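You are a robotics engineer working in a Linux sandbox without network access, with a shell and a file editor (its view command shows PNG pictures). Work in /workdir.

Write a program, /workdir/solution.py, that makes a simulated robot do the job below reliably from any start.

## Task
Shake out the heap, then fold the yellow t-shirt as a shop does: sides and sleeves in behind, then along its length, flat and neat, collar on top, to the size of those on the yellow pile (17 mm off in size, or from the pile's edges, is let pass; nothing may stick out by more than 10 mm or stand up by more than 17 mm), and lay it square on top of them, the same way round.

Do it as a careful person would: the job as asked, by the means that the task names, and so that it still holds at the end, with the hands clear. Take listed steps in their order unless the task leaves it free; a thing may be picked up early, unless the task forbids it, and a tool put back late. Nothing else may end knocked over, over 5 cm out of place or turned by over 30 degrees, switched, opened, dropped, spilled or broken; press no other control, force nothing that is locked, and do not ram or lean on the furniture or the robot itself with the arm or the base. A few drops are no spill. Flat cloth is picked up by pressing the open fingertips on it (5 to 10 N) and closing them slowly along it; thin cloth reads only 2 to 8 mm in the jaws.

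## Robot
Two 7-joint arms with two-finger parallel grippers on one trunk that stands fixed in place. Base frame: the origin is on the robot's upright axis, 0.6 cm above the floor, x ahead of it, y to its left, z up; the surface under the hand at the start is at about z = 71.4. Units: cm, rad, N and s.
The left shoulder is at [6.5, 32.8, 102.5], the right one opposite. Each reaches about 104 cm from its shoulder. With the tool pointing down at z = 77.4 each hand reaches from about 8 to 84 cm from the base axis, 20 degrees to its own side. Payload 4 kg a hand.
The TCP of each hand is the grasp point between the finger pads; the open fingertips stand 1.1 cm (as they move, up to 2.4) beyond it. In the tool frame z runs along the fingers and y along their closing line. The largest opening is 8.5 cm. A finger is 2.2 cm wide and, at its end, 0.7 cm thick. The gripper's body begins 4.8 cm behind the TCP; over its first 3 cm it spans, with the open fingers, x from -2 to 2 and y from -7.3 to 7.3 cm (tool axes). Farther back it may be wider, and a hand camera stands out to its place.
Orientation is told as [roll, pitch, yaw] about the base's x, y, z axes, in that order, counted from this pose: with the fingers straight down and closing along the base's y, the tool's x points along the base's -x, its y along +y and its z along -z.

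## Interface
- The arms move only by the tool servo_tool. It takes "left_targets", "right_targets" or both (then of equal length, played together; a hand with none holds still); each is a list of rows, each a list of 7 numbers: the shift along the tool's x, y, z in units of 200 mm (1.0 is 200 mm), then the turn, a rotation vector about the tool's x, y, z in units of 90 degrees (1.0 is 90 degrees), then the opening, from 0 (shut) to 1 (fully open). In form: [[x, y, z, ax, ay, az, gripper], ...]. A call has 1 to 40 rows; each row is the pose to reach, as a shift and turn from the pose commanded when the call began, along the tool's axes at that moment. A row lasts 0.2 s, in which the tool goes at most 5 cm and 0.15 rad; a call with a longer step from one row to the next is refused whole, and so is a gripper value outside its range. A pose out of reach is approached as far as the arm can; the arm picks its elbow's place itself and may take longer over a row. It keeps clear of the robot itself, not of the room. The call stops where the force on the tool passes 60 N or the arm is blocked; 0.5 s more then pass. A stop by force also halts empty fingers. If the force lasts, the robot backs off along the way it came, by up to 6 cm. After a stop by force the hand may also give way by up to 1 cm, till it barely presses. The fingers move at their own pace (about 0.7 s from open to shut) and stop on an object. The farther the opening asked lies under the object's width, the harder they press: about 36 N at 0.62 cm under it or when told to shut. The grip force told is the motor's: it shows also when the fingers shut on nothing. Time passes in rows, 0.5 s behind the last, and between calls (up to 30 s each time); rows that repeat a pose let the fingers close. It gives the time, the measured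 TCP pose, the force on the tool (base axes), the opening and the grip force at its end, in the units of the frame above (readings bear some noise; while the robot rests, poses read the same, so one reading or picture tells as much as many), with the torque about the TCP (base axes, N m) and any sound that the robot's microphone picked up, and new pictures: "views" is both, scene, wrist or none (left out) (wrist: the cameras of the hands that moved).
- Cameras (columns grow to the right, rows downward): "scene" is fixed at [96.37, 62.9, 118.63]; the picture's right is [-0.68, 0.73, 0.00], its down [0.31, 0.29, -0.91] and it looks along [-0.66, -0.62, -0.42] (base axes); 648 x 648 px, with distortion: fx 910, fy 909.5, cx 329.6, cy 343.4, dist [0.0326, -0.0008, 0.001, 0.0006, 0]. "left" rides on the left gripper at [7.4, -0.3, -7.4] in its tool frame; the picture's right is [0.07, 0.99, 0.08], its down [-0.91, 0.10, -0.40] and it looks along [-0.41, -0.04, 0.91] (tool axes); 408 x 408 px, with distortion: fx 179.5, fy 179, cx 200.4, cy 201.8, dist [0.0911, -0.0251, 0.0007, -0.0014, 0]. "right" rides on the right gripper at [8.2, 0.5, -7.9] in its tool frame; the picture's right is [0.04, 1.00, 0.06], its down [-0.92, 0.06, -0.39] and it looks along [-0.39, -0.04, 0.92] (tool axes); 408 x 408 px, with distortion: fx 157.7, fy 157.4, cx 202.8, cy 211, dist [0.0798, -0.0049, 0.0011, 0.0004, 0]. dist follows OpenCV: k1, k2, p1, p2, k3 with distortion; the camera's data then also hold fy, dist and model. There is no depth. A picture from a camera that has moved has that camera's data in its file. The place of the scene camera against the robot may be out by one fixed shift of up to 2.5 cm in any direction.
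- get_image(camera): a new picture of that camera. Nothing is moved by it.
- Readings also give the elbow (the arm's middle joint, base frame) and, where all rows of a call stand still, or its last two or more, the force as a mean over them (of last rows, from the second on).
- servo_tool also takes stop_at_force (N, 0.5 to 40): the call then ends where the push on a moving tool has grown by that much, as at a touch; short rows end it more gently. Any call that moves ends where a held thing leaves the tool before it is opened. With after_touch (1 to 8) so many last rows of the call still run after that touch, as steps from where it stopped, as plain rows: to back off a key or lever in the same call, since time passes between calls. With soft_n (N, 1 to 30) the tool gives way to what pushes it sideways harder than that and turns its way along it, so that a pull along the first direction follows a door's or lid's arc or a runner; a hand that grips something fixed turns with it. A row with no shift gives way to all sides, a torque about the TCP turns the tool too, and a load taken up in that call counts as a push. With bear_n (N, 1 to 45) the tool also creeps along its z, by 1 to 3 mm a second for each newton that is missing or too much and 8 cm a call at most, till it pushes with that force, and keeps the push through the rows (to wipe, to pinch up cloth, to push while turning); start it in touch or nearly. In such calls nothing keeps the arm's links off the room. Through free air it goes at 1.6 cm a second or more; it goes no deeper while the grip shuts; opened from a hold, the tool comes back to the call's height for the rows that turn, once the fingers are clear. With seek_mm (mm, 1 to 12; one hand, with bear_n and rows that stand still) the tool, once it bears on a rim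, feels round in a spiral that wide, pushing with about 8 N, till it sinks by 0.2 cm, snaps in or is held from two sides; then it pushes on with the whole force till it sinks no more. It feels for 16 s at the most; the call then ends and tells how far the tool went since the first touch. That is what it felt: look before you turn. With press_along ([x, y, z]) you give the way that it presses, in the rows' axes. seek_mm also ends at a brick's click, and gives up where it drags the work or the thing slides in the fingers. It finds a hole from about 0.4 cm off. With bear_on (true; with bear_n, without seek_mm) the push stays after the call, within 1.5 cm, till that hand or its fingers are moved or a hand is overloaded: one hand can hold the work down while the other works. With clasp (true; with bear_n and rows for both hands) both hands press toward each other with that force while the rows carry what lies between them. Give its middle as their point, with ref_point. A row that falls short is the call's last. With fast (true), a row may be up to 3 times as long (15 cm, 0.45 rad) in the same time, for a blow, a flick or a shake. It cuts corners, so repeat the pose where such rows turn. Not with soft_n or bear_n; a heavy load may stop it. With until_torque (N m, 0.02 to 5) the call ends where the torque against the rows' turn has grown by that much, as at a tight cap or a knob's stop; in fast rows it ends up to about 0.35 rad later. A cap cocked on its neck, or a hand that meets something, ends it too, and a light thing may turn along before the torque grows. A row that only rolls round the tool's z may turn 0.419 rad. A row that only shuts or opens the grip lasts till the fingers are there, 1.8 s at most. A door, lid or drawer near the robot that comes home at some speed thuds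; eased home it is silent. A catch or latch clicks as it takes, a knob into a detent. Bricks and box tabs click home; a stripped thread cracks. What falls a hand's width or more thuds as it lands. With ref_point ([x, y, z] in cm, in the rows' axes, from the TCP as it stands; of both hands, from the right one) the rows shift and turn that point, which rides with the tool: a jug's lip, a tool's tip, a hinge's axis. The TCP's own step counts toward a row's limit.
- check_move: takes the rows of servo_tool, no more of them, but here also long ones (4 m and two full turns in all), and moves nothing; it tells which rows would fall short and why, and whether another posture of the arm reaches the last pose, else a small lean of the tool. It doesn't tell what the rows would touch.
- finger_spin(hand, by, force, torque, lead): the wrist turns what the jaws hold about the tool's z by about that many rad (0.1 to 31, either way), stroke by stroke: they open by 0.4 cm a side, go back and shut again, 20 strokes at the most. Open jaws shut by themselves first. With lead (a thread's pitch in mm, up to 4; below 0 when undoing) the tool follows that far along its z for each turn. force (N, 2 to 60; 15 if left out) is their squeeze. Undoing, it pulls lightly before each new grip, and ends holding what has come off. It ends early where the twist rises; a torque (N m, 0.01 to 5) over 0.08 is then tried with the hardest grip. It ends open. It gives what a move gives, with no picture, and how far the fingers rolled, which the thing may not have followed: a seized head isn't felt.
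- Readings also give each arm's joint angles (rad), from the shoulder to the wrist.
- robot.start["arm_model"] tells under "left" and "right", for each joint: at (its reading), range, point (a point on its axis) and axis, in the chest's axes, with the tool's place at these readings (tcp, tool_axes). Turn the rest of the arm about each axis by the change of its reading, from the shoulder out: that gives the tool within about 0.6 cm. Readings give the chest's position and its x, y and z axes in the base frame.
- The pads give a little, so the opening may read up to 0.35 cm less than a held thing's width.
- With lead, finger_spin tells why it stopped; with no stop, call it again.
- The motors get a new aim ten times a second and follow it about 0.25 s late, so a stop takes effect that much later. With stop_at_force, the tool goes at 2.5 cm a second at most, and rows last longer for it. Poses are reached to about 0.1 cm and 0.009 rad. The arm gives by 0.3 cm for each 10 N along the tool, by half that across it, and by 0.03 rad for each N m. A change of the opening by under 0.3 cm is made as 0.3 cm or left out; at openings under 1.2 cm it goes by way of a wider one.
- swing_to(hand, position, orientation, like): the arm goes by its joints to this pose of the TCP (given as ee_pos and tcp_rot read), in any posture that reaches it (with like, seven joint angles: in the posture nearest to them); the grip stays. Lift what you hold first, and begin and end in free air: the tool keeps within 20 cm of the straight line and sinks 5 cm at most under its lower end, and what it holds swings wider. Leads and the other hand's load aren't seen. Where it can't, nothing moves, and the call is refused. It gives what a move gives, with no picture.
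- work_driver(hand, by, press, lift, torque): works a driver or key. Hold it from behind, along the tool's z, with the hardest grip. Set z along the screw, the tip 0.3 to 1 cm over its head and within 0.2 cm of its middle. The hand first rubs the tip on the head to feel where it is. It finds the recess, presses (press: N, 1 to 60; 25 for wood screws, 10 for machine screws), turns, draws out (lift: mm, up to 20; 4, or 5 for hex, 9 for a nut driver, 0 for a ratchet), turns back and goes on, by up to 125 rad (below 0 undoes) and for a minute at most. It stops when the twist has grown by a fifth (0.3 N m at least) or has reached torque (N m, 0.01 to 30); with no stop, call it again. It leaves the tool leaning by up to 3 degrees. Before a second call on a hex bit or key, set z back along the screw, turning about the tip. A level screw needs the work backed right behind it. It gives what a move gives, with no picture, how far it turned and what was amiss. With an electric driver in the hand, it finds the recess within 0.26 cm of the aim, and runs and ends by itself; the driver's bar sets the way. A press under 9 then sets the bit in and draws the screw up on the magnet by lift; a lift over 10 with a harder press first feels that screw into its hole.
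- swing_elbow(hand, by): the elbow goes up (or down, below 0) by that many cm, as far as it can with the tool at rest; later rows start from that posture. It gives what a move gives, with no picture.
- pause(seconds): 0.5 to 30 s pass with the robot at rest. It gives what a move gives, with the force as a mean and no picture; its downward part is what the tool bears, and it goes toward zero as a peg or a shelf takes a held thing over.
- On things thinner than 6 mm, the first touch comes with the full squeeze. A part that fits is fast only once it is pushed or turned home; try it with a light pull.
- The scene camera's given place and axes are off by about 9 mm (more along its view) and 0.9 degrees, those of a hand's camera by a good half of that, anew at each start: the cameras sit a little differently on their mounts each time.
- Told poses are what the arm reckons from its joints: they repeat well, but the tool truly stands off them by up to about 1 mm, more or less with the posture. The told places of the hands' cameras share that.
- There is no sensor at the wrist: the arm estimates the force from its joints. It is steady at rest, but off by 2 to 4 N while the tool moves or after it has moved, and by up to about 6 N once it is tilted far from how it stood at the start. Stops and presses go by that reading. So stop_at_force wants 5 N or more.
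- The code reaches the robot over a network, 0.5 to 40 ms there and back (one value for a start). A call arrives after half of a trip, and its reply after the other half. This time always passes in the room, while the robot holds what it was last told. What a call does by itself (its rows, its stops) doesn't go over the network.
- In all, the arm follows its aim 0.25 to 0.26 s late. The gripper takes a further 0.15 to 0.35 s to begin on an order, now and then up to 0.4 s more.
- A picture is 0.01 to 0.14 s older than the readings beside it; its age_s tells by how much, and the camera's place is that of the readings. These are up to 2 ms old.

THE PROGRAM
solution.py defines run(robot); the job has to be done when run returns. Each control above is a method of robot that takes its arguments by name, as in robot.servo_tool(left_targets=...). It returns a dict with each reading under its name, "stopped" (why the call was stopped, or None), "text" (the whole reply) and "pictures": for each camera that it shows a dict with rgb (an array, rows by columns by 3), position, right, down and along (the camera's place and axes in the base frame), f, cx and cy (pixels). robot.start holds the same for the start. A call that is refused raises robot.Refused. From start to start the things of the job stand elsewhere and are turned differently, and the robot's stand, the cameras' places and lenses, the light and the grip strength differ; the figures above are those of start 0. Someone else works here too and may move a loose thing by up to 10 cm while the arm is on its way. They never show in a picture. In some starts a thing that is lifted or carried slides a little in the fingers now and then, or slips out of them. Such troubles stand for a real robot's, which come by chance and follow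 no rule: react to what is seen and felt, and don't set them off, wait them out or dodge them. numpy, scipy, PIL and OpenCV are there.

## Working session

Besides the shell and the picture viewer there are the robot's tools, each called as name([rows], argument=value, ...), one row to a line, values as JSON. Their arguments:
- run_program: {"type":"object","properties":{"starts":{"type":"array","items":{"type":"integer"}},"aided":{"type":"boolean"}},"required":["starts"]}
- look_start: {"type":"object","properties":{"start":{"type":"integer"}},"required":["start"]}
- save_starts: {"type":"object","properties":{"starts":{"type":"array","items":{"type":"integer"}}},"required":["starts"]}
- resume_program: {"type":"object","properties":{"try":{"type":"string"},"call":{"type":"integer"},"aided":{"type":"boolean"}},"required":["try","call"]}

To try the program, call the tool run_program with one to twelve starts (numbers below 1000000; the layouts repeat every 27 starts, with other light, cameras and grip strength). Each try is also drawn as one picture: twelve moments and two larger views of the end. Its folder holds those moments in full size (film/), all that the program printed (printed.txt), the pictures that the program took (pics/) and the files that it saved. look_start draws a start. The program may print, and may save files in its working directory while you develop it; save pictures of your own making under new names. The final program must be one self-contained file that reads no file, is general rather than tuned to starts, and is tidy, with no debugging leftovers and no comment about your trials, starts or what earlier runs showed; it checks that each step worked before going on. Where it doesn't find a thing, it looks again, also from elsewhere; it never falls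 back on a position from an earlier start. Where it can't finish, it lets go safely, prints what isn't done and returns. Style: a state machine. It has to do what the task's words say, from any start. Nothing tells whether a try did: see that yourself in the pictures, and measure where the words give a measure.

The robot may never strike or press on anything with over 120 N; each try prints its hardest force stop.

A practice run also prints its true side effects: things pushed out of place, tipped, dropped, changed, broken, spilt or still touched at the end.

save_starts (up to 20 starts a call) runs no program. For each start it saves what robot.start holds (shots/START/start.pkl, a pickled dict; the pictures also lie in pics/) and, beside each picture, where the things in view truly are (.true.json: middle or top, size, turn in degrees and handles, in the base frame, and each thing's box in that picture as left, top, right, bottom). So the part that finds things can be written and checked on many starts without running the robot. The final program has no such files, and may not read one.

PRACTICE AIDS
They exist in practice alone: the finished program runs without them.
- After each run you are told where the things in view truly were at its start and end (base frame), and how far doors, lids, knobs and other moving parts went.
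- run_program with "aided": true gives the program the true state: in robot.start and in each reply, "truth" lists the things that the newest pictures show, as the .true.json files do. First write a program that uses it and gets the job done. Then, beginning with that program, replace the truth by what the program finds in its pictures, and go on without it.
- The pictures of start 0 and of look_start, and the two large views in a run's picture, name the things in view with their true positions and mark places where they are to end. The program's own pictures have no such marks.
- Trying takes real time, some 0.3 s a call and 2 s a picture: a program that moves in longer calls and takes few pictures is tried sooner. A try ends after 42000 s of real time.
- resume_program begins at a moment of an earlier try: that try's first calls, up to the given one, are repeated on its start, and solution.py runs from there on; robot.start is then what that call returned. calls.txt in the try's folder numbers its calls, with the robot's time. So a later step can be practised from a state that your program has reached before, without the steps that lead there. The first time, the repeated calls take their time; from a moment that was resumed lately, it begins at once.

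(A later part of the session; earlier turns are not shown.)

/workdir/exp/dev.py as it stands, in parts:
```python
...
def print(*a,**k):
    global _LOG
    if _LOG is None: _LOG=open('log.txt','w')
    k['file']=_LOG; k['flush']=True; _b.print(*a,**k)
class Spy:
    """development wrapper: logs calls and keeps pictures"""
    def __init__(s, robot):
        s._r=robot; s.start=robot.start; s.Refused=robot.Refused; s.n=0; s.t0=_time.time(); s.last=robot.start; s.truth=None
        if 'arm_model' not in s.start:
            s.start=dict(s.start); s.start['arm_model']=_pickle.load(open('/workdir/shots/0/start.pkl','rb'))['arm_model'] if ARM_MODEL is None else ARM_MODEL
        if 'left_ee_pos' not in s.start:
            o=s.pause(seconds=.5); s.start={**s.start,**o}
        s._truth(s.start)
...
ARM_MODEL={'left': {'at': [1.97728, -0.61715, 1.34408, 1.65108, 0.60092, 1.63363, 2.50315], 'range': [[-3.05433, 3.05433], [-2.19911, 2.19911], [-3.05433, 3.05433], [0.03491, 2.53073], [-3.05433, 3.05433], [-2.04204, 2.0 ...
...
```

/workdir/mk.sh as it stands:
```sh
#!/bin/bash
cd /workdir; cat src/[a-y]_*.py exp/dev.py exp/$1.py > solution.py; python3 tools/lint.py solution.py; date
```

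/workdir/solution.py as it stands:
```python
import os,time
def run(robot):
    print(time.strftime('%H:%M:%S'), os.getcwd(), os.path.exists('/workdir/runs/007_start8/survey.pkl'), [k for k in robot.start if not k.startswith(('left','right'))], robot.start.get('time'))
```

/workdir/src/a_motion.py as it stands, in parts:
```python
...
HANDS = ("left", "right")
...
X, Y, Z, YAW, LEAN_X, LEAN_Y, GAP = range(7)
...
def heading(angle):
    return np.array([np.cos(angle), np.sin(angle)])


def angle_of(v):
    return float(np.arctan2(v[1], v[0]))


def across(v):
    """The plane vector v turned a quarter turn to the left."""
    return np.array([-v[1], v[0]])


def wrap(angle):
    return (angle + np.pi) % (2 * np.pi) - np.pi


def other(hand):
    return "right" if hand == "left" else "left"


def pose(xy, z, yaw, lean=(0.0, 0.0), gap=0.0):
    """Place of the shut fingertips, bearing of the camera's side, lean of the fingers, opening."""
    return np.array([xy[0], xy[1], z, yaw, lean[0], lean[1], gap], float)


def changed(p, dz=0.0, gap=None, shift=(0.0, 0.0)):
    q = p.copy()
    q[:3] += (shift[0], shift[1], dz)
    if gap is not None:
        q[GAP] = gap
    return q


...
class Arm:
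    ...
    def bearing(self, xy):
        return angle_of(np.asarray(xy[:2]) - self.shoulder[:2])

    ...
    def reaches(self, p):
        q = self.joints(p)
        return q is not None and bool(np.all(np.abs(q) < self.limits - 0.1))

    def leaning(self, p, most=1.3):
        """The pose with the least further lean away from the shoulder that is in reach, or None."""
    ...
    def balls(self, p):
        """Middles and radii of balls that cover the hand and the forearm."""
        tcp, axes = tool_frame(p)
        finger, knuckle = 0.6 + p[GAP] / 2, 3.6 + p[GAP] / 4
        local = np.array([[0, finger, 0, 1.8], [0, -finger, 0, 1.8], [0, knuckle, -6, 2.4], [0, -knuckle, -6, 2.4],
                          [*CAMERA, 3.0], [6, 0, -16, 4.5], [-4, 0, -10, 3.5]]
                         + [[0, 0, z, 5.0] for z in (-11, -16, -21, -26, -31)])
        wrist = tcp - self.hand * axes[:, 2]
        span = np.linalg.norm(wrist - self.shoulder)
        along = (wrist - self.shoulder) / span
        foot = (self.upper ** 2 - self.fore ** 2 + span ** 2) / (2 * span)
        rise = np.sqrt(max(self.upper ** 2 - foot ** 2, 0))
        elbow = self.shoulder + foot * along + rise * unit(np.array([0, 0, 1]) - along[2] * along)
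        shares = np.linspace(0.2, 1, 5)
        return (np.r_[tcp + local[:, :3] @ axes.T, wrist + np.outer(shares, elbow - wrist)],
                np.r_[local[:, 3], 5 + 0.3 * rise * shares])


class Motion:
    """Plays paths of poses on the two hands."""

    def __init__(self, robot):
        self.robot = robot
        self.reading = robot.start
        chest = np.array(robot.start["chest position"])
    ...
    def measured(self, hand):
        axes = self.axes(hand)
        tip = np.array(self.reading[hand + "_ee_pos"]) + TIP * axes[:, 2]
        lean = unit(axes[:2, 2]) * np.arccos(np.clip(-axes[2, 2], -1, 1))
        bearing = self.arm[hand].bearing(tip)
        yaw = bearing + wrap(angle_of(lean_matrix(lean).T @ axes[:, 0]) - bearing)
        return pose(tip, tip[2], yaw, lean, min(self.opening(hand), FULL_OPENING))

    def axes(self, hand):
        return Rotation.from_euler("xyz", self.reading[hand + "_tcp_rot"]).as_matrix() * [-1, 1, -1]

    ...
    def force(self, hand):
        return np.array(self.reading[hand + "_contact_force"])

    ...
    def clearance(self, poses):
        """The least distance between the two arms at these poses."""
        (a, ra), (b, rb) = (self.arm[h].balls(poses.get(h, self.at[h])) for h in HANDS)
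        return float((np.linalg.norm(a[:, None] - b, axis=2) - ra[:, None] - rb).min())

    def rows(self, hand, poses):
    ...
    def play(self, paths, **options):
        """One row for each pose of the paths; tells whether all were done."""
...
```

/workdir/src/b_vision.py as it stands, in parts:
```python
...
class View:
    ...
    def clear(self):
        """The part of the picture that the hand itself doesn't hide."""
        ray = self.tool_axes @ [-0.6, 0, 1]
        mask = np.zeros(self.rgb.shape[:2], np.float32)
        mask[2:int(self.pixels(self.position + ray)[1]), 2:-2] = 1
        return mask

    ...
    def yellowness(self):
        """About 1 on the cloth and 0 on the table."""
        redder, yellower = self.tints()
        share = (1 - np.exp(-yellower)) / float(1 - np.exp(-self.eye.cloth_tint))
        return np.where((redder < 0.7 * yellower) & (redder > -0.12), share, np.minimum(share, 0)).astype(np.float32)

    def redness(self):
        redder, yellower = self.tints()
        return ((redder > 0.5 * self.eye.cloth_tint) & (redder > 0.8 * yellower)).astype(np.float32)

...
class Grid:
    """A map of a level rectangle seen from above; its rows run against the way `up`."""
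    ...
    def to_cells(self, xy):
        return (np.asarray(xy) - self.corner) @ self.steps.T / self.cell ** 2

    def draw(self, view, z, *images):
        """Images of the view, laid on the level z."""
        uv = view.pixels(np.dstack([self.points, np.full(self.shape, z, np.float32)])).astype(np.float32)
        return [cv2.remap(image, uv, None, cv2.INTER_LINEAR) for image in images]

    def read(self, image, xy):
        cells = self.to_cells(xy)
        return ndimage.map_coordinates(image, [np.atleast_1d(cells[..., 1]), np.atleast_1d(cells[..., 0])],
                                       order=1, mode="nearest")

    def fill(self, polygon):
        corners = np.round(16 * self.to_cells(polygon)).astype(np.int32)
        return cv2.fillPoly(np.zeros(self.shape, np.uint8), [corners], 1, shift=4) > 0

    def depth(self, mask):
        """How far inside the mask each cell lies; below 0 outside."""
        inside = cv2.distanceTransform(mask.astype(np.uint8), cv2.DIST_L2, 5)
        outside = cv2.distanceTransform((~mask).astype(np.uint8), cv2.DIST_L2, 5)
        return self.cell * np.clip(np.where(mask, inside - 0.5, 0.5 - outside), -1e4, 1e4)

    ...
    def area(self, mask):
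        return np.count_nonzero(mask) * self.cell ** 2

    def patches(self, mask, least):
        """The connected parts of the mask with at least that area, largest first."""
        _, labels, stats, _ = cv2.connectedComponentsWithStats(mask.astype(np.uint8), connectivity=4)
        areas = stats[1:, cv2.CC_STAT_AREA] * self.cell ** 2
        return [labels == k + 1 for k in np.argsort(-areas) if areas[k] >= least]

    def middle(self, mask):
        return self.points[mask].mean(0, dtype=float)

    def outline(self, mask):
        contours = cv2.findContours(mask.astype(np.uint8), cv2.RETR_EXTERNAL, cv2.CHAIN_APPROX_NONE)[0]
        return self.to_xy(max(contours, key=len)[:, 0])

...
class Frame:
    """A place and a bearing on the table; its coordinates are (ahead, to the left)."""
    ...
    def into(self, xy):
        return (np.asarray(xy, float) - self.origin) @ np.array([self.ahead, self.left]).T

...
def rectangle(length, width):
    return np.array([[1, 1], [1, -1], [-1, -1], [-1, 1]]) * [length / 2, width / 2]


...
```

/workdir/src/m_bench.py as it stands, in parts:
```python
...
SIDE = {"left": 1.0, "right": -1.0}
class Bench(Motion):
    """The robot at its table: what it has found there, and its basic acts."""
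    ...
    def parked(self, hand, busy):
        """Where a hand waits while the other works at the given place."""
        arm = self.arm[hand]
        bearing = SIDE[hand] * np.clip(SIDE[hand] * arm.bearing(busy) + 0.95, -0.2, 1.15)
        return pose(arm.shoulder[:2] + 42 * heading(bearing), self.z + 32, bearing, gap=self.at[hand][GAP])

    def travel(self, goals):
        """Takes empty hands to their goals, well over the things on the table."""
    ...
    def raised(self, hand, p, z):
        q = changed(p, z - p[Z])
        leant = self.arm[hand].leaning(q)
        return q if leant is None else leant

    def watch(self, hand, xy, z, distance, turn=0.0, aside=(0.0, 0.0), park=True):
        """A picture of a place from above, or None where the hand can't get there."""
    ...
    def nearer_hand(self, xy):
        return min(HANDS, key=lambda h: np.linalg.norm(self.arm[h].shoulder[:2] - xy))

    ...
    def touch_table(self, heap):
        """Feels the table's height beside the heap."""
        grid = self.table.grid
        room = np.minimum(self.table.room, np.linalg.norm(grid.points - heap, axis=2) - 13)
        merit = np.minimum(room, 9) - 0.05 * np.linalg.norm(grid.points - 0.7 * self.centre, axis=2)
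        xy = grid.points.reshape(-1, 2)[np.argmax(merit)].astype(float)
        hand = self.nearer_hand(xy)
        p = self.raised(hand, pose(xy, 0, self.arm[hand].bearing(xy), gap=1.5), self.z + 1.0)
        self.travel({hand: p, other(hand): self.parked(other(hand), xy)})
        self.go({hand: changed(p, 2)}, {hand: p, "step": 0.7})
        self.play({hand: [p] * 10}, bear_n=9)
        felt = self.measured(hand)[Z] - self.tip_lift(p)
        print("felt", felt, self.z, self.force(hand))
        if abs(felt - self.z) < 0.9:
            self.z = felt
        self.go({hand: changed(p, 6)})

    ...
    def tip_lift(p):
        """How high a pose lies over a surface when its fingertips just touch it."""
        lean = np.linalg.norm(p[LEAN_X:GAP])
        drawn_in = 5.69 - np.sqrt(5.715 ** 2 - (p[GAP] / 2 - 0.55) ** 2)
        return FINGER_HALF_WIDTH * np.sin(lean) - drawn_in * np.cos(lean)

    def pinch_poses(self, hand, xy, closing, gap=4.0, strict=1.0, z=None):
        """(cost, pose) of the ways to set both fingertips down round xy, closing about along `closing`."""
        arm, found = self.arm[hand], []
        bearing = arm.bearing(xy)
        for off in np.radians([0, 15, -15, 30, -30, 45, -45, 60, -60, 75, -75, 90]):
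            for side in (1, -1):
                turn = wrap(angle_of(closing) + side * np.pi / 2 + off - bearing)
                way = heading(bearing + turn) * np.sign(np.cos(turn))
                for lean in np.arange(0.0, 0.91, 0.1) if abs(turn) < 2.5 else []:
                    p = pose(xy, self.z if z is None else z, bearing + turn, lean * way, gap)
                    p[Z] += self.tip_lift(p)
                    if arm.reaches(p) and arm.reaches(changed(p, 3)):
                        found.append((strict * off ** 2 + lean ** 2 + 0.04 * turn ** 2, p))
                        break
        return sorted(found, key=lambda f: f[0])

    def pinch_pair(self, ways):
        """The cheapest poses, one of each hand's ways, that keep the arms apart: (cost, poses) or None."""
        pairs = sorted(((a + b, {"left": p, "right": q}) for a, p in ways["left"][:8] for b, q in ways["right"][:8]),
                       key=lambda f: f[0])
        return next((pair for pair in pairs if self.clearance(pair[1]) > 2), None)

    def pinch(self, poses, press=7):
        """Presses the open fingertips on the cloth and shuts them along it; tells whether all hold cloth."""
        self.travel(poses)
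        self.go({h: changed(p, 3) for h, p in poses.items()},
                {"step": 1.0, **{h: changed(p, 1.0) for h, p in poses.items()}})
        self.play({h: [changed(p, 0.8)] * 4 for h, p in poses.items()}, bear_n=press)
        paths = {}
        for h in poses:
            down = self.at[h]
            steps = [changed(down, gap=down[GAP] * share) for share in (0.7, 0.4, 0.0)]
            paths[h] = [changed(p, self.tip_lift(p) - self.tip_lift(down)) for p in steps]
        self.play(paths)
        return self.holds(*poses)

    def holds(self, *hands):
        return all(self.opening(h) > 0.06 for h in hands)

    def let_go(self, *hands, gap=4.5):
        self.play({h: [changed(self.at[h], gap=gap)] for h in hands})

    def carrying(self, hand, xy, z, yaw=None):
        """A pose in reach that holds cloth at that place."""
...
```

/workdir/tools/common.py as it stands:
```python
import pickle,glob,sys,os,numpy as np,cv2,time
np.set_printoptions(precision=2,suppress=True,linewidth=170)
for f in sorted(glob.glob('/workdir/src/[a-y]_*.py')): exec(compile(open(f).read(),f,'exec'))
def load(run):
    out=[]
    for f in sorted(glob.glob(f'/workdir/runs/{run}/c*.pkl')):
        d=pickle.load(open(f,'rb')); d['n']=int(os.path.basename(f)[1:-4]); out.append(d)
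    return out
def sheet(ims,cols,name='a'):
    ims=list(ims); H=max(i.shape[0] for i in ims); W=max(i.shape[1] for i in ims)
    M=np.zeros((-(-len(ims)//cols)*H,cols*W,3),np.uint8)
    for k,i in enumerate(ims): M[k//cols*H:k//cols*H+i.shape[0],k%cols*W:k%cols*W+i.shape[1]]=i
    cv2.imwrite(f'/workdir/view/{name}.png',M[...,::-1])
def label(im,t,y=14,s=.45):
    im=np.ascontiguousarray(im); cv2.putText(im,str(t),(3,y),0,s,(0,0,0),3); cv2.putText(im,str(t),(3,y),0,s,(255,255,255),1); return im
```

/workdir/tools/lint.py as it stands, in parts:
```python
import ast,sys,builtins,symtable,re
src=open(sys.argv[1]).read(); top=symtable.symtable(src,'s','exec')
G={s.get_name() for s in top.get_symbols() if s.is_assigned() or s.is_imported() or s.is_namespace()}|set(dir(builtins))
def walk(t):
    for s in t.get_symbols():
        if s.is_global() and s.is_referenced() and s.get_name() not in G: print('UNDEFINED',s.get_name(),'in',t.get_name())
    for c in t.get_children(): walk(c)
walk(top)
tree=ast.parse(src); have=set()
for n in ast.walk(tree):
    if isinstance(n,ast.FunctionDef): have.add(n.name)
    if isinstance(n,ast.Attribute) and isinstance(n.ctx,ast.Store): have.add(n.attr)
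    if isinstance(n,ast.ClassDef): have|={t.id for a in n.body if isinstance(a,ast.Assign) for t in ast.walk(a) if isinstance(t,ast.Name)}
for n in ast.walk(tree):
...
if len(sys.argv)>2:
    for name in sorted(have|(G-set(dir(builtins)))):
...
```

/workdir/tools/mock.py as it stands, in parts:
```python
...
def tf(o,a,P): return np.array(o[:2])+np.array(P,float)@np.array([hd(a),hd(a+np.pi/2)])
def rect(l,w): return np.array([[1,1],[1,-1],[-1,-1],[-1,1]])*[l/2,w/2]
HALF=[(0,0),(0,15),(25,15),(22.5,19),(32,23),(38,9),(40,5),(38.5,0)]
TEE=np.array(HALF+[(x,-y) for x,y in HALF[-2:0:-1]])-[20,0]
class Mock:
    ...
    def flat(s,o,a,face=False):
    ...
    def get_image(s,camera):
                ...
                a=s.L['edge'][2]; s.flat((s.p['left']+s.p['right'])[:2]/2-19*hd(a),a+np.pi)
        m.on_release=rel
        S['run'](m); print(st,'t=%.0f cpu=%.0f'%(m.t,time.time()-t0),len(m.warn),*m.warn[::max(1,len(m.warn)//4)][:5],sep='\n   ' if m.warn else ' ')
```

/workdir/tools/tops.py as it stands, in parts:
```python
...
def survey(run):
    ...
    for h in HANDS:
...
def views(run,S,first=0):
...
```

resume_program(try="007_start8", call=40)

```text
start 8: the program ran to its end; ended at 61 s after 0 calls; force stops 0; side effects: none; picture: runs/008_start8/film.png
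truly, at the start (base frame, cm): yellow t-shirt middle [59.7, 27.9, 73.4], its own corners (two of the hem, then the upper outer ends) [[58.2, 37.4, 71.4], [60.9, 33.4, 72.8], [48.8, 34.3, 72.9], [69.1, 21.1, 71.3]], the middle of its top edge [53.9, 35.4, 71.3], 25% lying open; welcome tray middle [55.3, 67.8, 72.4], turned -84.0 degrees; brandy flask middle [75.2, 59.6, 76.1], turned -86.0 degrees; folded yellow t-shirt middle [66.6, -4.4, 74.3], turned -108.0 degrees
truly, at the end (base frame, cm): yellow t-shirt middle [59.7, 27.9, 73.4], its own corners (two of the hem, then the upper outer ends) [[58.2, 37.4, 71.4], [60.9, 33.4, 72.8], [48.8, 34.3, 72.9], [69.1, 21.1, 71.3]], the middle of its top edge [53.9, 35.4, 71.3], 25% lying open; welcome tray middle [55.3, 67.8, 72.4], turned -84.0 degrees
09:00:24 /workdir/runs/008_start8 True ['stopped', 'text', 'time', 'chest position', 'chest axes', 'pictures', 'arm_model'] 61.0
```

resume_program(try="007_start9", call=40)

```text
start 9: the program ran to its end; ended at 65 s after 0 calls; force stops 0; side effects: none; picture: runs/009_start9/film.png
truly, at the start (base frame, cm): yellow t-shirt middle [64.7, 12.3, 74.5], its own corners (two of the hem, then the upper outer ends) [[62.3, 5.9, 71.8], [65.1, 10.6, 73.3], [71.8, 3.2, 71.8], [58.0, 23.7, 71.8]], the middle of its top edge [72.5, 13.0, 72.0], 24% lying open; folded yellow t-shirt middle [57.9, -26.3, 74.8], turned -104.0 degrees; folded yellow t-shirt middle [57.7, -26.4, 72.7], turned -106.0 degrees; welcome tray middle [58.8, 53.5, 72.9], turned -98.0 degrees
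truly, at the end (base frame, cm): yellow t-shirt middle [64.7, 12.3, 74.5], its own corners (two of the hem, then the upper outer ends) [[62.3, 5.9, 71.8], [65.1, 10.6, 73.3], [71.8, 3.2, 71.8], [58.0, 23.7, 71.8]], the middle of its top edge [72.5, 13.0, 72.0], 24% lying open; welcome tray middle [58.8, 53.5, 72.9], turned -98.0 degrees
09:02:05 /workdir/runs/009_start9 True ['stopped', 'text', 'time', 'chest position', 'chest axes', 'pictures', 'arm_model'] 64.5
```

```bash
ls /workdir/runs | tail -4
```

```text
007_start8
007_start9
008_start8
009_start9
```

```bash
cd /workdir && python3 - <<'E'
exec(open('/workdir/tools/tops.py').read())
ims=[]
for s in (0,3,5,8,9,12):
    run=f'007_start{s}'; S=survey(run); V=list(views(run,S))
    G=Grid((58,8),(110,140),.33)
    im=np.zeros(G.shape+(3,),'u1')
    vs=[v for v in V if 38<v.n<50][-2:]
    for v in vs+[V[-1]]:
        a,c=G.draw(v,S['z'],v.rgb,v.clear()); im[c>.5]=a[c>.5]
    T=Grid(S['heap'],(130,130),.5)
    room=T.read(S['room'],G.points.reshape(-1,2)).reshape(G.shape)
    cv2.drawContours(im,cv2.findContours((room>0).astype('u1'),cv2.RETR_LIST,1)[0],-1,(0,255,0),1)
    for y,col in((33,(255,0,0)),(-33,(0,120,255))):
        for r in (3,72,92): cv2.circle(im,tuple(G.to_cells((6,y)).astype(int)),int(r/.33),col,1)
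    ims.append(label(im,s))
sheet(ims,3)
E
```

```text
(no output)
```

View /workdir/view/a.png

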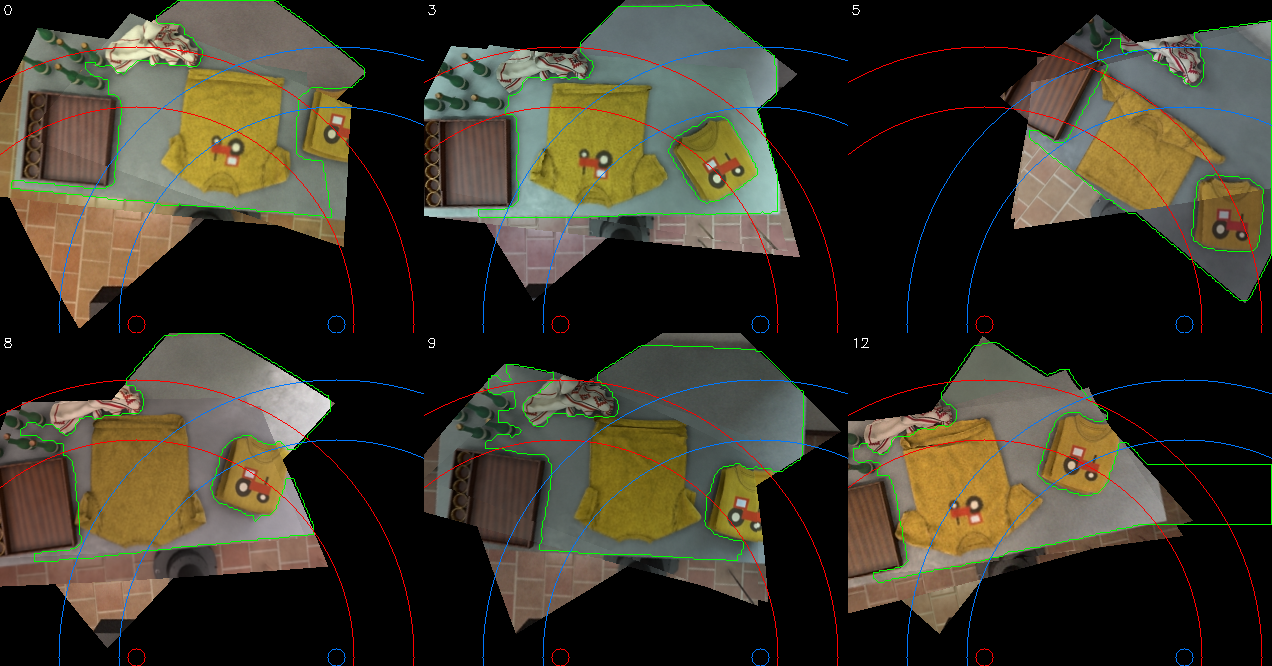

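```bash
cd /workdir && cat > src/c_shirt.py <<'E'


# ---------------------------------------------------------------- the shirt's shape

# Its frame has the origin at the hem's middle and the collar ahead.
HEM, ARMPIT, CUFF, SLEEVE, SHOULDER, COLLAR, NECK = HALF_SHIRT = np.array(
    [[0, 15.85], [25.8, 15.85], [25.0, 20.2], [32.6, 24.5], [40.0, 13.4], [43.5, 5.2], [42.4, 2.0]])
MIRROR = np.array([1, -1])
SHIRT = np.r_[HALF_SHIRT, HALF_SHIRT[::-1] * MIRROR]


def dotted(polygon, spacing):
    """Evenly spaced points round a closed polygon."""
    ring = np.r_[polygon, polygon[:1]]
    way = np.r_[0, np.cumsum(np.linalg.norm(np.diff(ring, axis=0), axis=1))]
    marks = np.linspace(0, way[-1], int(way[-1] / spacing), endpoint=False)
    return np.c_[np.interp(marks, way, ring[:, 0]), np.interp(marks, way, ring[:, 1])]


RIM = dotted(SHIRT, 0.7)


class Blot:
    """The cloth's silhouette on the table."""

    def __init__(self, grid, mask, red):
        self.grid, self.mask = grid, mask
        self.depth = grid.depth(mask)
        self.outline = grid.outline(mask)
        self.middle, self.area = grid.middle(mask), grid.area(mask)
        self.red = grid.area(red & mask)

    def inside(self, xy):
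        return self.grid.read(self.depth, xy)

    def fit(self, rim, guess):
        """The frame near the guess that lays the most of these rim points on the outline."""
        x = np.r_[guess.origin, guess.angle]
        for scale in (1.5, 0.3):
            x = optimize.least_squares(lambda x: self.inside(Frame(x, x[2]).out(rim)).astype(float), x, loss="cauchy",
                                       f_scale=scale, jac=lambda x: self.slopes(rim, x), max_nfev=30).x
        return Frame(x, x[2])

    def slopes(self, rim, x):
        xy = Frame(x, x[2]).out(rim)
        gx, gy = ((self.inside(xy + d) - self.inside(xy - d)) / 0.8 for d in 0.4 * np.eye(2))
        return np.c_[gx, gy, gy * (xy[:, 0] - x[0]) - gx * (xy[:, 1] - x[1])]

    def agreement(self, rim, frame, within=0.8):
        return float(np.mean(np.abs(self.inside(frame.out(rim))) < within))

    def as_flat(self):
        """The frame of the flat shirt that fits best."""
        frames = [self.fit(RIM, Frame(self.middle - 22 * heading(a), a)) for a in np.radians(np.arange(0, 360, 30))]
        return max(frames, key=lambda f: self.agreement(RIM, f))
E
python3 - <<'E'
import re
s=open('/workdir/src/m_bench.py').read()
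a=s.index('        self.play({h: [changed(p, 0.8)] * 4'); b=s.index('        return self.holds(*poses)')
s=s[:a]+'''        self.play({h: [changed(p, 0.8)] * 5 for h, p in poses.items()}, bear_n=press)
        self.play({h: [changed(self.at[h], gap=p[GAP] * share) for share in (0.65, 0.3, 0.0)]
                   for h, p in poses.items()})
'''+s[b:]
s=s.replace('        print("felt", felt, self.z, self.force(hand))\n','')
open('/workdir/src/m_bench.py','w').write(s)
s=open('/workdir/exp/dev.py').read()
s=re.sub(r"ARM_MODEL=\{.*\n","",s)
s=s.replace("""        if 'arm_model' not in s.start:
            s.start=dict(s.start); s.start['arm_model']=_pickle.load(open('/workdir/shots/0/start.pkl','rb'))['arm_model'] if ARM_MODEL is None else ARM_MODEL
""","")
s+='''
import os as _os
def start_number():
    d=_os.getcwd(); return int(d.rsplit('start',1)[1]) if 'start' in d else int(_os.environ['START'])
def restore(b,run):
    S=_pickle.load(open(f'/workdir/runs/{run}/survey.pkl','rb'))
    for h in HANDS: vars(b.eye[h]).update(S['eye'][h])
    b.z,b.pile_z,b.centre=S['z'],S['pile_z'],S['centre']; b.pile=Frame(S['pile']['origin'],S['pile']['angle'])
    t=b.table=object.__new__(Table); t.grid=Grid(S['heap'],(130,130),.5); t.top,t.room=S['top'],S['room']; t.free=t.room>0; t.edge=Frame(S['edge']['origin'],S['edge']['angle'])
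'''
open('/workdir/exp/dev.py','w').write(s)
E
cat > exp/e5.py <<'E'

def look(b,h=None,xy=None,d=48,dz=.3):
    xy=b.centre if xy is None else xy
    v=b.watch(h or b.nearer_hand(xy),xy,b.z,d,aside=(-.1,0)); G=Grid(b.centre,(80,80),.2)
    y,r=G.draw(v,b.z+dz,v.yellowness()*v.clear(),v.redness())
    side=np.concatenate([b.pile.out(rectangle(24.5,20.5))]*2); zz=np.r_[[b.z]*4,[b.pile_z]*4]
    sh=v.position[:2]+(side-v.position[:2])*((v.position[2]-b.z-dz)/(v.position[2]-zz))[:,None]
    y[G.fill(cv2.convexHull(sh.astype('f4'))[:,0])]=0
    p=G.patches(y>.55,30)[0]
    snap(b)
    return Blot(G,G.fill(G.outline(p)),r>.5)
def snap(b):
    if not hasattr(b.robot._r,'warn'): b.robot.get_image(camera='scene')
def rake(b,a,e,gap=5):
    h=b.nearer_hand(e); p=b.pinch_poses(h,e if np.linalg.norm(e-b.arm[h].shoulder[:2])>np.linalg.norm(a-b.arm[h].shoulder[:2]) else a,across(e-a),gap=gap,strict=2)[0][1]
    p=changed(p,.55,shift=a-p[:2]); q=changed(p,shift=e-a)
    b.travel({h:p,other(h):b.parked(other(h),b.centre)})
    b.go({h:changed(p,3)},{h:p,'step':1.5},{h:q,'step':2},{h:changed(q,4)})
def ways(b,pts,gap,strict=1):
    best=None
    for order in (pts,pts[::-1]):
        pr=b.pinch_pair({h:b.pinch_poses(h,*order[k],gap=gap,strict=strict) for k,h in enumerate(HANDS)})
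        if pr and (best is None or pr[0]<best[0]): best=pr
    print('WAYS',best); return best[1]
def fold(b,crease,short=3.3,land=1.0,wipe=3.0,rise=.8):
    paths={}
    T={h:-2*crease.into(b.at[h][:2])[0]-short for h in HANDS}; n=int(max(T.values())/2.2)+4
    for h in HANDS:
        p=b.at[h]; paths[h]=[]
        for t in np.linspace(0,1,n+1)[1:]:
            s=.5*t+.25*(1-np.cos(np.pi*t))
            q=changed(p,np.sin(np.pi*t)*(rise*T[h]/2+.3)+land*t,shift=crease.ahead*T[h]*s)
            paths[h].append(b.raised(h,q,q[Z]))
    st=[{h:paths[h][k] for h in HANDS} for k in range(n)]
    b.go(*st[:n//2]); snap(b); b.go(*st[n//2:]); snap(b)
    print('HOLD',b.holds(*HANDS))
    release(b,crease.ahead,wipe)
def release(b,way,wipe,gap=2.5):
    b.let_go(*HANDS,gap=gap)
    b.go({'step':1.0,**{h:b.raised(h,changed(b.at[h],shift=wipe*way),b.at[h][Z]) for h in HANDS}},{'step':2,**{h:b.raised(h,changed(b.at[h],shift=(wipe+1)*way),b.at[h][Z]+4) for h in HANDS}})
def profile(B,F,xs):
    o=F.into(B.outline); return [(x,round(float(o[abs(o[:,0]-x)<1,1].min()),1),round(float(o[abs(o[:,0]-x)<1,1].max()),1)) for x in xs if (abs(o[:,0]-x)<1).any()]
def main(robot):
    rb=Spy(robot); b=Bench(rb); restore(b,f'007_start{start_number()}')
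    B=look(b); F=B.as_flat(); print('FLAT',F.origin,np.degrees(F.angle),B.agreement(RIM,F),B.red)
    for m in (1,MIRROR):
        rake(b,F.out(m*np.array([33,12.5])),F.out(m*np.array([29.5,22])),gap=3.5)
        rake(b,F.out(m*np.array([10,9])),F.out(m*np.array([1,10])),gap=6)
    B=look(b); F=B.fit(RIM,F); print('FLAT',F.origin,np.degrees(F.angle),B.agreement(RIM,F),B.red)
    keep=np.ones(len(RIM),bool)
    for s in (1,-1):
        m=np.array([1,s]); g=3.0
        P=ways(b,[(F.out(m*(HEM+[1.4,-.9])),F.left),(F.out(m*(SLEEVE+[-.3,-1.8])),F.left)],g,.6)
        print('PINCH',b.pinch(P)); snap(b)
        fold(b,Frame(F.out((0,9.7*s)),angle_of(-s*F.left)))
        B=look(b); keep&=s*RIM[:,1]<8; F=B.fit(RIM[keep],F); print('SIDE',F.origin,np.degrees(F.angle),B.agreement(RIM[keep],F),profile(B,F,(2,10,20,30,38)))
    _,lo,hi=profile(B,F,(2.5,))[0]
    P=ways(b,[(F.out((1.3,hi-2.6)),F.ahead),(F.out((1.3,lo+2.6)),F.ahead)],3.5,.5)
    print('PINCH',b.pinch(P)); snap(b)
    fold(b,Frame(F.out((21,0)),F.angle),land=1.8,rise=.75)
    B=look(b,xy=F.out((30,0)),d=36,dz=1); o=F.into(B.outline); print('PACKET',o.min(0),o.max(0),profile(B,F,(24,28,32,36,39)))
    _,lo,hi=profile(B,F,(38,))[0]
    P=ways(b,[(F.out((40.2,hi-2.2)),F.ahead),(F.out((40.2,lo+2.2)),F.ahead)],5,2)
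    print('PINCH',b.pinch(P)); snap(b)
    w=np.linalg.norm(P['left'][:2]-P['right'][:2]); A=Frame((P['left'][:2]+P['right'][:2])/2,F.angle+np.pi); turn=wrap(b.pile.angle-A.angle)
    S=lambda fr,x,z,t:{h:b.carrying(h,fr.out((x,SIDE[h]*w/2)),z,P[h][YAW]+t*turn) for h in HANDS}
    b.go(S(A,3,b.z+7,0),S(A,10,b.z+16,0),S(A,16,b.z+27,0),step=3); snap(b)
    b.go(S(b.pile,-12,b.z+28,1),step=3); snap(b)
    b.go(S(b.pile,-11,b.pile_z+18,1),S(b.pile,-3,b.pile_z+14,1),step=2); snap(b)
    b.go(S(b.pile,3.5,b.pile_z+7,1),S(b.pile,6,b.pile_z+1.8,1),step=2); snap(b)
    release(b,b.pile.ahead,4,gap=3)
    b.watch('right',b.pile.origin,b.pile_z,32); snap(b)
E
python3 - <<'E'
s=open('/workdir/tools/mock.py').read()
s=s.replace("        m.on_release=rel\n","""        m.on_release=rel; os.environ['START']=str(st)
        if os.environ.get('FLAT'):
            m.on_release=None; E=m.L['edge']; V=pickle.load(open(f'/workdir/runs/007_start{st}/survey.pkl','rb')); m.flat(V['centre'],E[2]+np.pi)
            for h,y in(('left',36),('right',-36)): m.p[h],m.R[h]=S['tool_frame'](S['pose']((42,y),108,0))
""")
s=s.replace("HALF=[(0,0),(0,15),(25,15),(22.5,19),(32,23),(38,9),(40,5),(38.5,0)]","HALF=[(0,0),(0,15.85),(25.8,15.85),(25,20.2),(32.6,24.5),(40,13.4),(43.5,5.2),(42.4,0)]").replace("-[20,0]\n","-[21.5,0]\n")
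open('/workdir/tools/mock.py','w').write(s)
E
./mk.sh e5; FLAT=1 python3 tools/mock.py 8 && grep -v '^  ' /tmp/mock/log.txt | cut -c1-250
```

```text
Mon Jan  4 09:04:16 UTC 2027
8
   t=105 cpu=1
   21
   reach left t=1.8 [ 31.07  52.87 111.01  -2.45  -0.    -0.     8.5 ] 52.7 [-0.67  0.01  0.    1.56  0.    1.56  3.12]
   clash t=43.7 -5.7
   clash t=44.7 -3.5
   clash t=46.7 -2.4
   clash t=48.2 -4.3
FLAT [86.03 31.81] 185.5417909851804 0.9744680851063829 0.0
FLAT [86.03 31.81] 185.54013654390147 0.9744680851063829 0.0
WAYS (np.float64(0.14399077180139255), {'left': array([86.08, 16.8 , 71.4 , -0.17,  0.3 , -0.05,  3.  ]), 'right': array([56.08,  6.1 , 71.07,  0.1 ,  0.  ,  0.  ,  3.  ])})
PINCH True
HOLD True
SIDE [86.04 31.95] 185.69353771417462 1.0 [(2, -15.9, 16.1), (10, -15.8, 16.1), (20, -15.9, 16.0), (30, -23.3, 21.1), (38, -17.7, 17.9)]
WAYS (np.float64(1.2217833068543704), {'left': array([83.16, 46.68, 71.29,  0.1 ,  0.2 ,  0.02,  3.  ]), 'right': array([51.65, 51.33, 71.95,  0.88,  0.57,  0.7 ,  3.  ])})
PINCH True
HOLD True
SIDE [86.01 31.65] 185.38146494995647 1.0 [(2, -16.2, 15.8), (10, -16.1, 15.9), (20, -16.0, 15.8), (30, -23.4, 21.4), (38, -17.8, 17.6)]
WAYS (np.float64(1.4582372339439382), {'left': array([83.44, 45.07, 71.46,  1.14,  0.17,  0.36,  3.5 ]), 'right': array([85.95, 18.39, 71.92,  0.88,  0.57,  0.69,  3.5 ])})
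PINCH True
HOLD True
PACKET [  8.43 -24.  ] [43.35 23.86] [(24, -15.6, 15.6), (28, -21.8, 20.3), (32, -24.0, 23.9), (36, -20.4, 20.2), (39, -15.7, 15.7)]
WAYS (np.float64(0.10755792604719645), {'left': array([44.58, 42.82, 70.81,  1.66, -0.  ,  0.  ,  5.  ]), 'right': array([47.4 , 12.95, 70.81,  1.66, -0.  ,  0.  ,  5.  ])})
PINCH True
```

```bash
cd /workdir && python3 - <<'E'
exec(open('/workdir/tools/tops.py').read())
st=pickle.load(open('shots/0/start.pkl','rb'))
class R: start=st
m=Motion(R)
for s in (8,12,5):
  for d in load(f'007_start{s}'):
    if d['n']<50 or ('scene' not in d['pictures'] and d['n']>80): continue
    m.reading=d['state']; out=f"{s} #{d['n']}"
    for h in HANDS:
        p=m.measured(h); el=m.arm[h].balls(p)[0][-1]; q=d['state'][h+'_joint angles']
        out+=f" | {h[0]} turn {p[YAW]-m.arm[h].bearing(p):5.2f} lean {np.linalg.norm(p[4:6]):.2f} q3 {q[2]:5.2f} err {np.round(np.array(d['state'][h+'_elbow'])-el)}"
    print(out)
E
```

```text
8 #51 | l turn  0.00 lean 0.00 q3  0.01 err [0. 0. 0.] | r turn  0.00 lean 0.00 q3  0.09 err [ 0.  0. -0.]
8 #61 | l turn -0.01 lean 0.00 q3  0.15 err [ 1. -2. -0.] | r turn  0.00 lean 0.15 q3 -0.17 err [ 1. -1. -0.]
8 #73 | l turn -0.01 lean 0.00 q3  0.04 err [ 0.  0. -0.] | r turn -0.00 lean 0.05 q3 -0.13 err [ 1. -1. -0.]
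8 #86 | l turn  0.22 lean 0.01 q3  0.18 err [ 1. -1. -0.] | r turn  0.08 lean 0.30 q3 -0.12 err [ 1. -1. -0.]
8 #104 | l turn  0.75 lean 0.15 q3  0.23 err [ 0. -1. -0.] | r turn  1.79 lean 0.69 q3 -0.48 err [ 2. -4. -1.]
8 #120 | l turn -0.11 lean 0.14 q3  0.09 err [ 0. -0. -0.] | r turn -0.32 lean 0.69 q3 -0.20 err [ 1. -2. -0.]
8 #136 | l turn -0.53 lean 0.15 q3  0.03 err [-0.  0. -0.] | r turn -0.02 lean 0.69 q3 -0.18 err [ 1. -1. -0.]
12 #51 | l turn  0.00 lean 0.01 q3  0.07 err [ 0. -0. -0.] | r turn -0.00 lean 0.00 q3  0.18 err [0. 1. 0.]
12 #61 | l turn  0.00 lean 0.00 q3  0.20 err [ 1. -2. -0.] | r turn -0.00 lean 0.25 q3 -0.09 err [ 1. -1. -0.]
12 #73 | l turn  0.01 lean 0.01 q3  0.08 err [ 0. -0.  0.] | r turn -0.00 lean 0.20 q3  0.28 err [-1.  2. -0.]
12 #89 | l turn -0.23 lean 0.00 q3  0.17 err [ 1. -2. -0.] | r turn  0.02 lean 0.45 q3  0.26 err [-1.  1. -0.]
12 #106 | l turn  0.67 lean 0.05 q3  0.27 err [ 0. -1. -0.] | r turn  1.70 lean 0.89 q3 -0.19 err [ 1. -2. -0.]
12 #124 | l turn  0.43 lean 0.01 q3  0.29 err [ 2. -3. -0.] | r turn -1.05 lean 0.39 q3  0.17 err [-0.  1. -0.]
12 #142 | l turn  0.78 lean 0.05 q3  0.36 err [ 1. -2. -0.] | r turn -1.45 lean 0.84 q3  0.09 err [-0.  0.  0.]
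5 #51 | l turn -0.00 lean 0.00 q3  0.15 err [ 0. -1. -0.] | r turn -0.01 lean 0.05 q3  0.85 err [-0.  7. -2.]
5 #61 | l turn  0.00 lean 0.20 q3 -0.09 err [ 1.  1. -0.] | r turn -0.00 lean 0.01 q3  0.45 err [ 1.  5. -1.]
5 #73 | l turn -0.00 lean 0.35 q3 -0.04 err [ 0.  1. -0.] | r turn  0.01 lean 0.01 q3  0.39 err [-0.  4. -0.]
5 #86 | l turn  0.21 lean 0.65 q3 -0.01 err [ 0.  1. -0.] | r turn -0.60 lean 0.01 q3  0.38 err [ 1.  6. -1.]
5 #103 | l turn  0.09 lean 0.65 q3 -0.07 err [ 0.  1. -0.] | r turn -1.02 lean 0.01 q3  0.30 err [ 1.  5. -1.]
5 #121 | l turn  0.04 lean 0.65 q3 -0.07 err [ 1.  1. -0.] | r turn -0.87 lean 0.00 q3  0.14 err [ 0.  2. -0.]
5 #139 | l turn -0.10 lean 0.65 q3 -0.07 err [ 0.  1. -0.] | r turn -1.08 lean 0.01 q3  0.05 err [0. 0. 0.]
```

```bash
cd /workdir && python3 - <<'E'
s=open('/workdir/src/a_motion.py').read()
s=s.replace('''        shares = np.linspace(0.2, 1, 5)
        return (np.r_[tcp + local[:, :3] @ axes.T, wrist + np.outer(shares, elbow - wrist)],
                np.r_[local[:, 3], 5 + 0.3 * rise * shares])
''','''        shares = np.linspace(0.2, 1, 5)
        limbs = [end + np.outer(shares, elbow - end) for end in (wrist, self.shoulder)]
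        return (np.vstack([tcp + local[:, :3] @ axes.T, *limbs]),
                np.r_[local[:, 3], np.tile(5 + 0.17 * rise * shares, 2)])


def room_between(first, second):
    """The least distance between two sets of balls."""
    (a, ra), (b, rb) = first, second
    return float((np.linalg.norm(a[:, None] - b, axis=2) - ra[:, None] - rb).min())
''').replace('cover the hand and the forearm','cover the hand and the arm')
s=s.replace('''        (a, ra), (b, rb) = (self.arm[h].balls(poses.get(h, self.at[h])) for h in HANDS)
        return float((np.linalg.norm(a[:, None] - b, axis=2) - ra[:, None] - rb).min())
''','''        return room_between(*(self.arm[h].balls(poses.get(h, self.at[h])) for h in HANDS))
''')
open('/workdir/src/a_motion.py','w').write(s)
s=open('/workdir/src/m_bench.py').read()
a=s.index('    def pinch_poses('); b=s.index('    def pinch(self')
s=s[:a]+'''    def pinch_poses(self, hand, xy, closing, gap=4.0, strict=1.0, z=None):
        """(cost, pose) of the ways to set both fingertips down round xy, closing about along `closing`."""
        arm, found = self.arm[hand], []
        bearing = arm.bearing(xy)
        for off in np.radians(np.arange(-75, 91, 15)):
            for side in (1, -1):
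                turn = wrap(angle_of(closing) + side * np.pi / 2 + off - bearing)
                for lean in np.arange(-0.9, 0.91, 0.15) if abs(turn) < 2.3 else []:
                    p = pose(xy, self.z if z is None else z, bearing + turn, lean * heading(bearing + turn), gap)
                    p[Z] += self.tip_lift(p)
                    if arm.reaches(p) and arm.reaches(changed(p, 3)):
                        found.append((strict * off ** 2 + lean ** 2 + 0.04 * turn ** 2, p))
        return sorted(found, key=lambda f: f[0])

    def moved(self, hand, p, move):
        """The pose after a shift and turn (x, y, z, yaw), leaning further if need be; or None."""
        q = self.arm[hand].leaning(p + np.r_[move, np.zeros(7 - len(move))])
        if q is None or np.linalg.norm(q[LEAN_X:GAP]) > 0.95 + 0.06 * (q[Z] - self.z):
            return None
        return q

    def pinch_pair(self, ways, moves=None):
        """The cheapest of each hand's ways that keep the arms apart through the moves: (cost, poses) or None."""
        options = {h: [] for h in HANDS}
        for h in HANDS:
            for cost, p in ways[h][:60]:
                path = [p] + [self.moved(h, p, m) for m in [(0, 0, 15)] + (moves[h] if moves else [])]
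                if all(q is not None for q in path):
                    options[h].append((cost, p, [self.arm[h].balls(q) for q in path]))
        pairs = sorted(((a, b) for a in options["left"] for b in options["right"]), key=lambda f: f[0][0] + f[1][0])
        for a, b in pairs:
            if all(room_between(*balls) > 2 for balls in zip(a[2], b[2])):
                return a[0] + b[0], {"left": a[1], "right": b[1]}
        return None

'''+s[b:]
open('/workdir/src/m_bench.py','w').write(s)
s=open('/workdir/exp/e5.py').read()
a=s.index('def ways('); b=s.index('def fold(')
s=s[:a]+'''def ways(b,pts,gap,strict=1,crease=None):
    best=None
    for order in (pts,pts[::-1]):
        mv=None
        if crease:
            T=[-2*crease.into(o[0])[0] for o in order]
            mv={h:[np.r_[crease.ahead*T[k]*s,T[k]*z+1] for s,z in((.2,.25),(.5,.35),(.8,.25),(1,0))] for k,h in enumerate(HANDS)}
        pr=b.pinch_pair({h:b.pinch_poses(h,*order[k],gap=gap,strict=strict) for k,h in enumerate(HANDS)},mv)
        if pr and (best is None or pr[0]<best[0]): best=pr
    print('WAYS',best); return best[1]
'''+s[b:]
s=s.replace("m=np.array([1,s]); g=3.0","m=np.array([1,s]); g=3.0; cr=Frame(F.out((0,9.7*s)),angle_of(-s*F.left))").replace("F.left)],g,.6)","F.left)],g,.6,cr)").replace("fold(b,Frame(F.out((0,9.7*s)),angle_of(-s*F.left)))","fold(b,cr)")
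s=s.replace("F.ahead)],3.5,.5)","F.ahead)],3.5,.5,Frame(F.out((21,0)),F.angle))")
open('/workdir/exp/e5.py','w').write(s)
E
./mk.sh e5; for s in 8 12 5 0; do FLAT=1 python3 tools/mock.py $s 2>&1 | tail -6 && grep '^WAYS' /tmp/mock/log.txt | cut -c1-250; done
```

```text
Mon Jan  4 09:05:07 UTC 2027
8
   t=105 cpu=1
   1
   reach left t=1.8 [ 31.07  52.87 111.01  -2.45  -0.    -0.     8.5 ] 52.7 [-0.67  0.01  0.    1.56  0.    1.56  3.12]
WAYS (np.float64(0.4151046636972806), {'left': array([86.08, 16.8 , 71.4 , -0.43,  0.27, -0.12,  3.  ]), 'right': array([56.08,  6.1 , 71.4 , -0.17, -0.3 ,  0.05,  3.  ])})
WAYS (np.float64(1.3842862290256788), {'left': array([83.17, 46.68, 71.56,  0.1 ,  0.45,  0.04,  3.  ]), 'right': array([51.65, 51.33, 71.95,  0.88,  0.57,  0.7 ,  3.  ])})
WAYS (np.float64(1.5005870815763185), {'left': array([83.48, 45.04, 71.51,  1.14,  0.19,  0.41,  3.5 ]), 'right': array([85.94, 18.35, 71.92,  0.88,  0.58,  0.69,  3.5 ])})
WAYS (np.float64(0.10625013011675255), {'left': array([44.58, 43.16, 70.81,  1.66, -0.  ,  0.  ,  5.  ]), 'right': array([47.37, 12.98, 70.81,  1.66, -0.  ,  0.  ,  5.  ])})
  File "/workdir/solution.py", line 911, in main
    P=ways(b,[(F.out(m*(HEM+[1.4,-.9])),F.left),(F.out(m*(SLEEVE+[-.3,-1.8])),F.left)],g,.6,cr)
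  File "/workdir/solution.py", line 882, in ways
    print('WAYS',best); return best[1]
                               ~~~~^^^
TypeError: 'NoneType' object is not subscriptable
WAYS (np.float64(0.3451043221688166), {'left': array([82.74, 26.88, 72.4 , -0.3 ,  0.29, -0.09,  3.  ]), 'right': array([54.35, 12.44, 72.24, -0.04, -0.15,  0.01,  3.  ])})
WAYS None
  File "/workdir/solution.py", line 916, in main
    P=ways(b,[(F.out((1.3,hi-2.6)),F.ahead),(F.out((1.3,lo+2.6)),F.ahead)],3.5,.5,Frame(F.out((21,0)),F.angle))
  File "/workdir/solution.py", line 882, in ways
    print('WAYS',best); return best[1]
                               ~~~~^^^
TypeError: 'NoneType' object is not subscriptable
WAYS (np.float64(0.14183069512925942), {'left': array([ 45.21, -30.88,  72.87,  -0.93,   0.18,  -0.24,   3.  ]), 'right': array([ 74.26, -43.95,  72.54,  -0.67,   0.  ,  -0.  ,   3.  ])})
WAYS (np.float64(0.5534584995630173), {'left': array([73.44,  4.81, 72.71, -0.67,  0.12, -0.09,  3.  ]), 'right': array([ 92.79, -20.49,  73.17,  -0.15,   0.59,  -0.09,   3.  ])})
WAYS None
0 t=107 cpu=1 0
WAYS (np.float64(0.6122629447005012), {'left': array([ 55.2 , -18.8 ,  71.83,  -0.62,   0.37,  -0.26,   3.  ]), 'right': array([ 86.69, -14.03,  71.83,   0.17,   0.44,   0.07,   3.  ])})
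WAYS (np.float64(1.135877882484462), {'left': array([89.71, 16.06, 71.97, -0.36,  0.56, -0.21,  3.  ]), 'right': array([59.69, 26.73, 72.11,  0.43,  0.68,  0.31,  3.  ])})
WAYS (np.float64(1.2033004907038913), {'left': array([89.78, 14.37, 71.94, -0.86,  0.39, -0.45,  3.5 ]), 'right': array([ 87.85, -12.77,  71.94,   0.98,   0.34,   0.5 ,   3.5 ])})
WAYS (np.float64(0.11731571977395563), {'left': array([51.16, 19.71, 71.08, -1.64, -0.  , -0.  ,  5.  ]), 'right': array([ 48.9 , -12.11,  71.08,   1.5 ,   0.  ,   0.  ,   5.  ])})
```

```bash
cd /workdir && python3 - <<'E'
s=open('/workdir/exp/e5.py').read()
s=s.replace("print('WAYS',best); return best[1]","print('WAYS',best); return best and best[1]")
s=s.replace("def fold(b,crease,short","def one(b,xy,u,gap,strict=1):\n    h=b.nearer_hand(b.centre); b.travel({other(h):b.parked(other(h),b.centre)}); return {h:b.pinch_poses(h,xy,u,gap=gap,strict=strict)[0][1]}\ndef fold(b,HANDS,crease,short").replace("release(b,crease.ahead,wipe)","release(b,HANDS,crease.ahead,wipe)").replace("def release(b,way","def release(b,HANDS,way").replace("release(b,b.pile","release(b,HANDS,b.pile")
a=s.index("        P=ways(b,[(F.out(m*(HEM"); b=s.index("        B=look(b); keep&=")
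s=s[:a]+'''        pts=[(F.out(m*(HEM+[1.4,-.9])),F.left),(F.out(m*(SLEEVE+[-.3,-1.8])),F.left)]
        P=ways(b,pts,g,.6,cr) if s>0 else None
        if P:
            print('PINCH',b.pinch(P)); snap(b); fold(b,P,cr)
        else:
            for pt in pts:
                P=one(b,*pt,g); print('PINCH',b.pinch(P)); snap(b); fold(b,P,cr)
                if pt is pts[0]: look(b)
'''+s[b:]
s=s.replace("3.5,.5,Frame(F.out((21,0)),F.angle))","3.5,.5,Frame(F.out((21,0)),F.angle)) or one(b,F.out((1.2,(lo+hi)/2)),F.ahead,3,.3)").replace("fold(b,Frame(F.out((21,0))","fold(b,P,Frame(F.out((21,0))")
open('/workdir/exp/e5.py','w').write(s)
s=open('/workdir/tools/mock.py').read()
s=s.replace("            m.on_release=None; E","""            m.count=0
            def rel(s,h):
                if s.t>getattr(s,'tl',0)+2:
                    s.count+=1; s.tl=s.t; T=TEE.copy(); T[:,1]=np.clip(T[:,1],-9.2 if s.count>2 else -99,9.2)
                    if s.count>3: T[:,0]=np.maximum(T[:,0],0)
                    T[np.abs(TEE[:,1])==13.4,0]=np.where(np.abs(T[np.abs(TEE[:,1])==13.4,1])<10,20.2,18.5)
                    s.cloth=[tf(V['centre'],E[2]+np.pi,T)]
            m.on_release=rel; E""")
open('/workdir/tools/mock.py','w').write(s)
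E
./mk.sh e5; for s in 8 0; do FLAT=1 python3 tools/mock.py $s 2>&1 | tail -6 && grep '^WAYS' /tmp/mock/log.txt | cut -c1-250; done
```

```text
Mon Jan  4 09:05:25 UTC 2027
   51
   reach left t=1.8 [ 31.07  52.87 111.01  -2.45  -0.    -0.     8.5 ] 52.7 [-0.67  0.01  0.    1.56  0.    1.56  3.12]
   clash t=101.9 -0.9
   clash t=105.3 -3.8
   clash t=108.2 -3.5
   clash t=111.6 -2.3
WAYS (np.float64(0.4150923679435655), {'left': array([86.09, 16.8 , 71.4 , -0.43,  0.27, -0.12,  3.  ]), 'right': array([56.08,  6.1 , 71.4 , -0.17, -0.3 ,  0.05,  3.  ])})
WAYS None
WAYS (np.float64(0.3078451385599037), {'left': array([45.33, 34.66, 71.15,  1.67,  0.03, -0.3 ,  5.  ]), 'right': array([46.66, 21.13, 71.15,  1.67, -0.03,  0.3 ,  5.  ])})
   29
   clash t=102.8 -0.0
   clash t=104.2 -3.5
   clash t=106.1 -2.8
   clash t=107.5 -0.7
   clash t=109.4 -0.3
WAYS (np.float64(0.6122620009739307), {'left': array([ 55.2 , -18.79,  71.83,  -0.62,   0.37,  -0.26,   3.  ]), 'right': array([ 86.7 , -14.02,  71.83,   0.17,   0.44,   0.07,   3.  ])})
WAYS (np.float64(1.3559467305048665), {'left': array([89.4 ,  7.68, 71.94, -0.87,  0.39, -0.46,  3.5 ]), 'right': array([88.21, -5.76, 71.94,  0.7 ,  0.46,  0.39,  3.5 ])})
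WAYS (np.float64(0.3589877108573439), {'left': array([50.7 , 11.61, 71.42,  1.48, -0.03, -0.3 ,  5.  ]), 'right': array([49.46, -2.34, 71.42,  1.48,  0.03,  0.3 ,  5.  ])})
```

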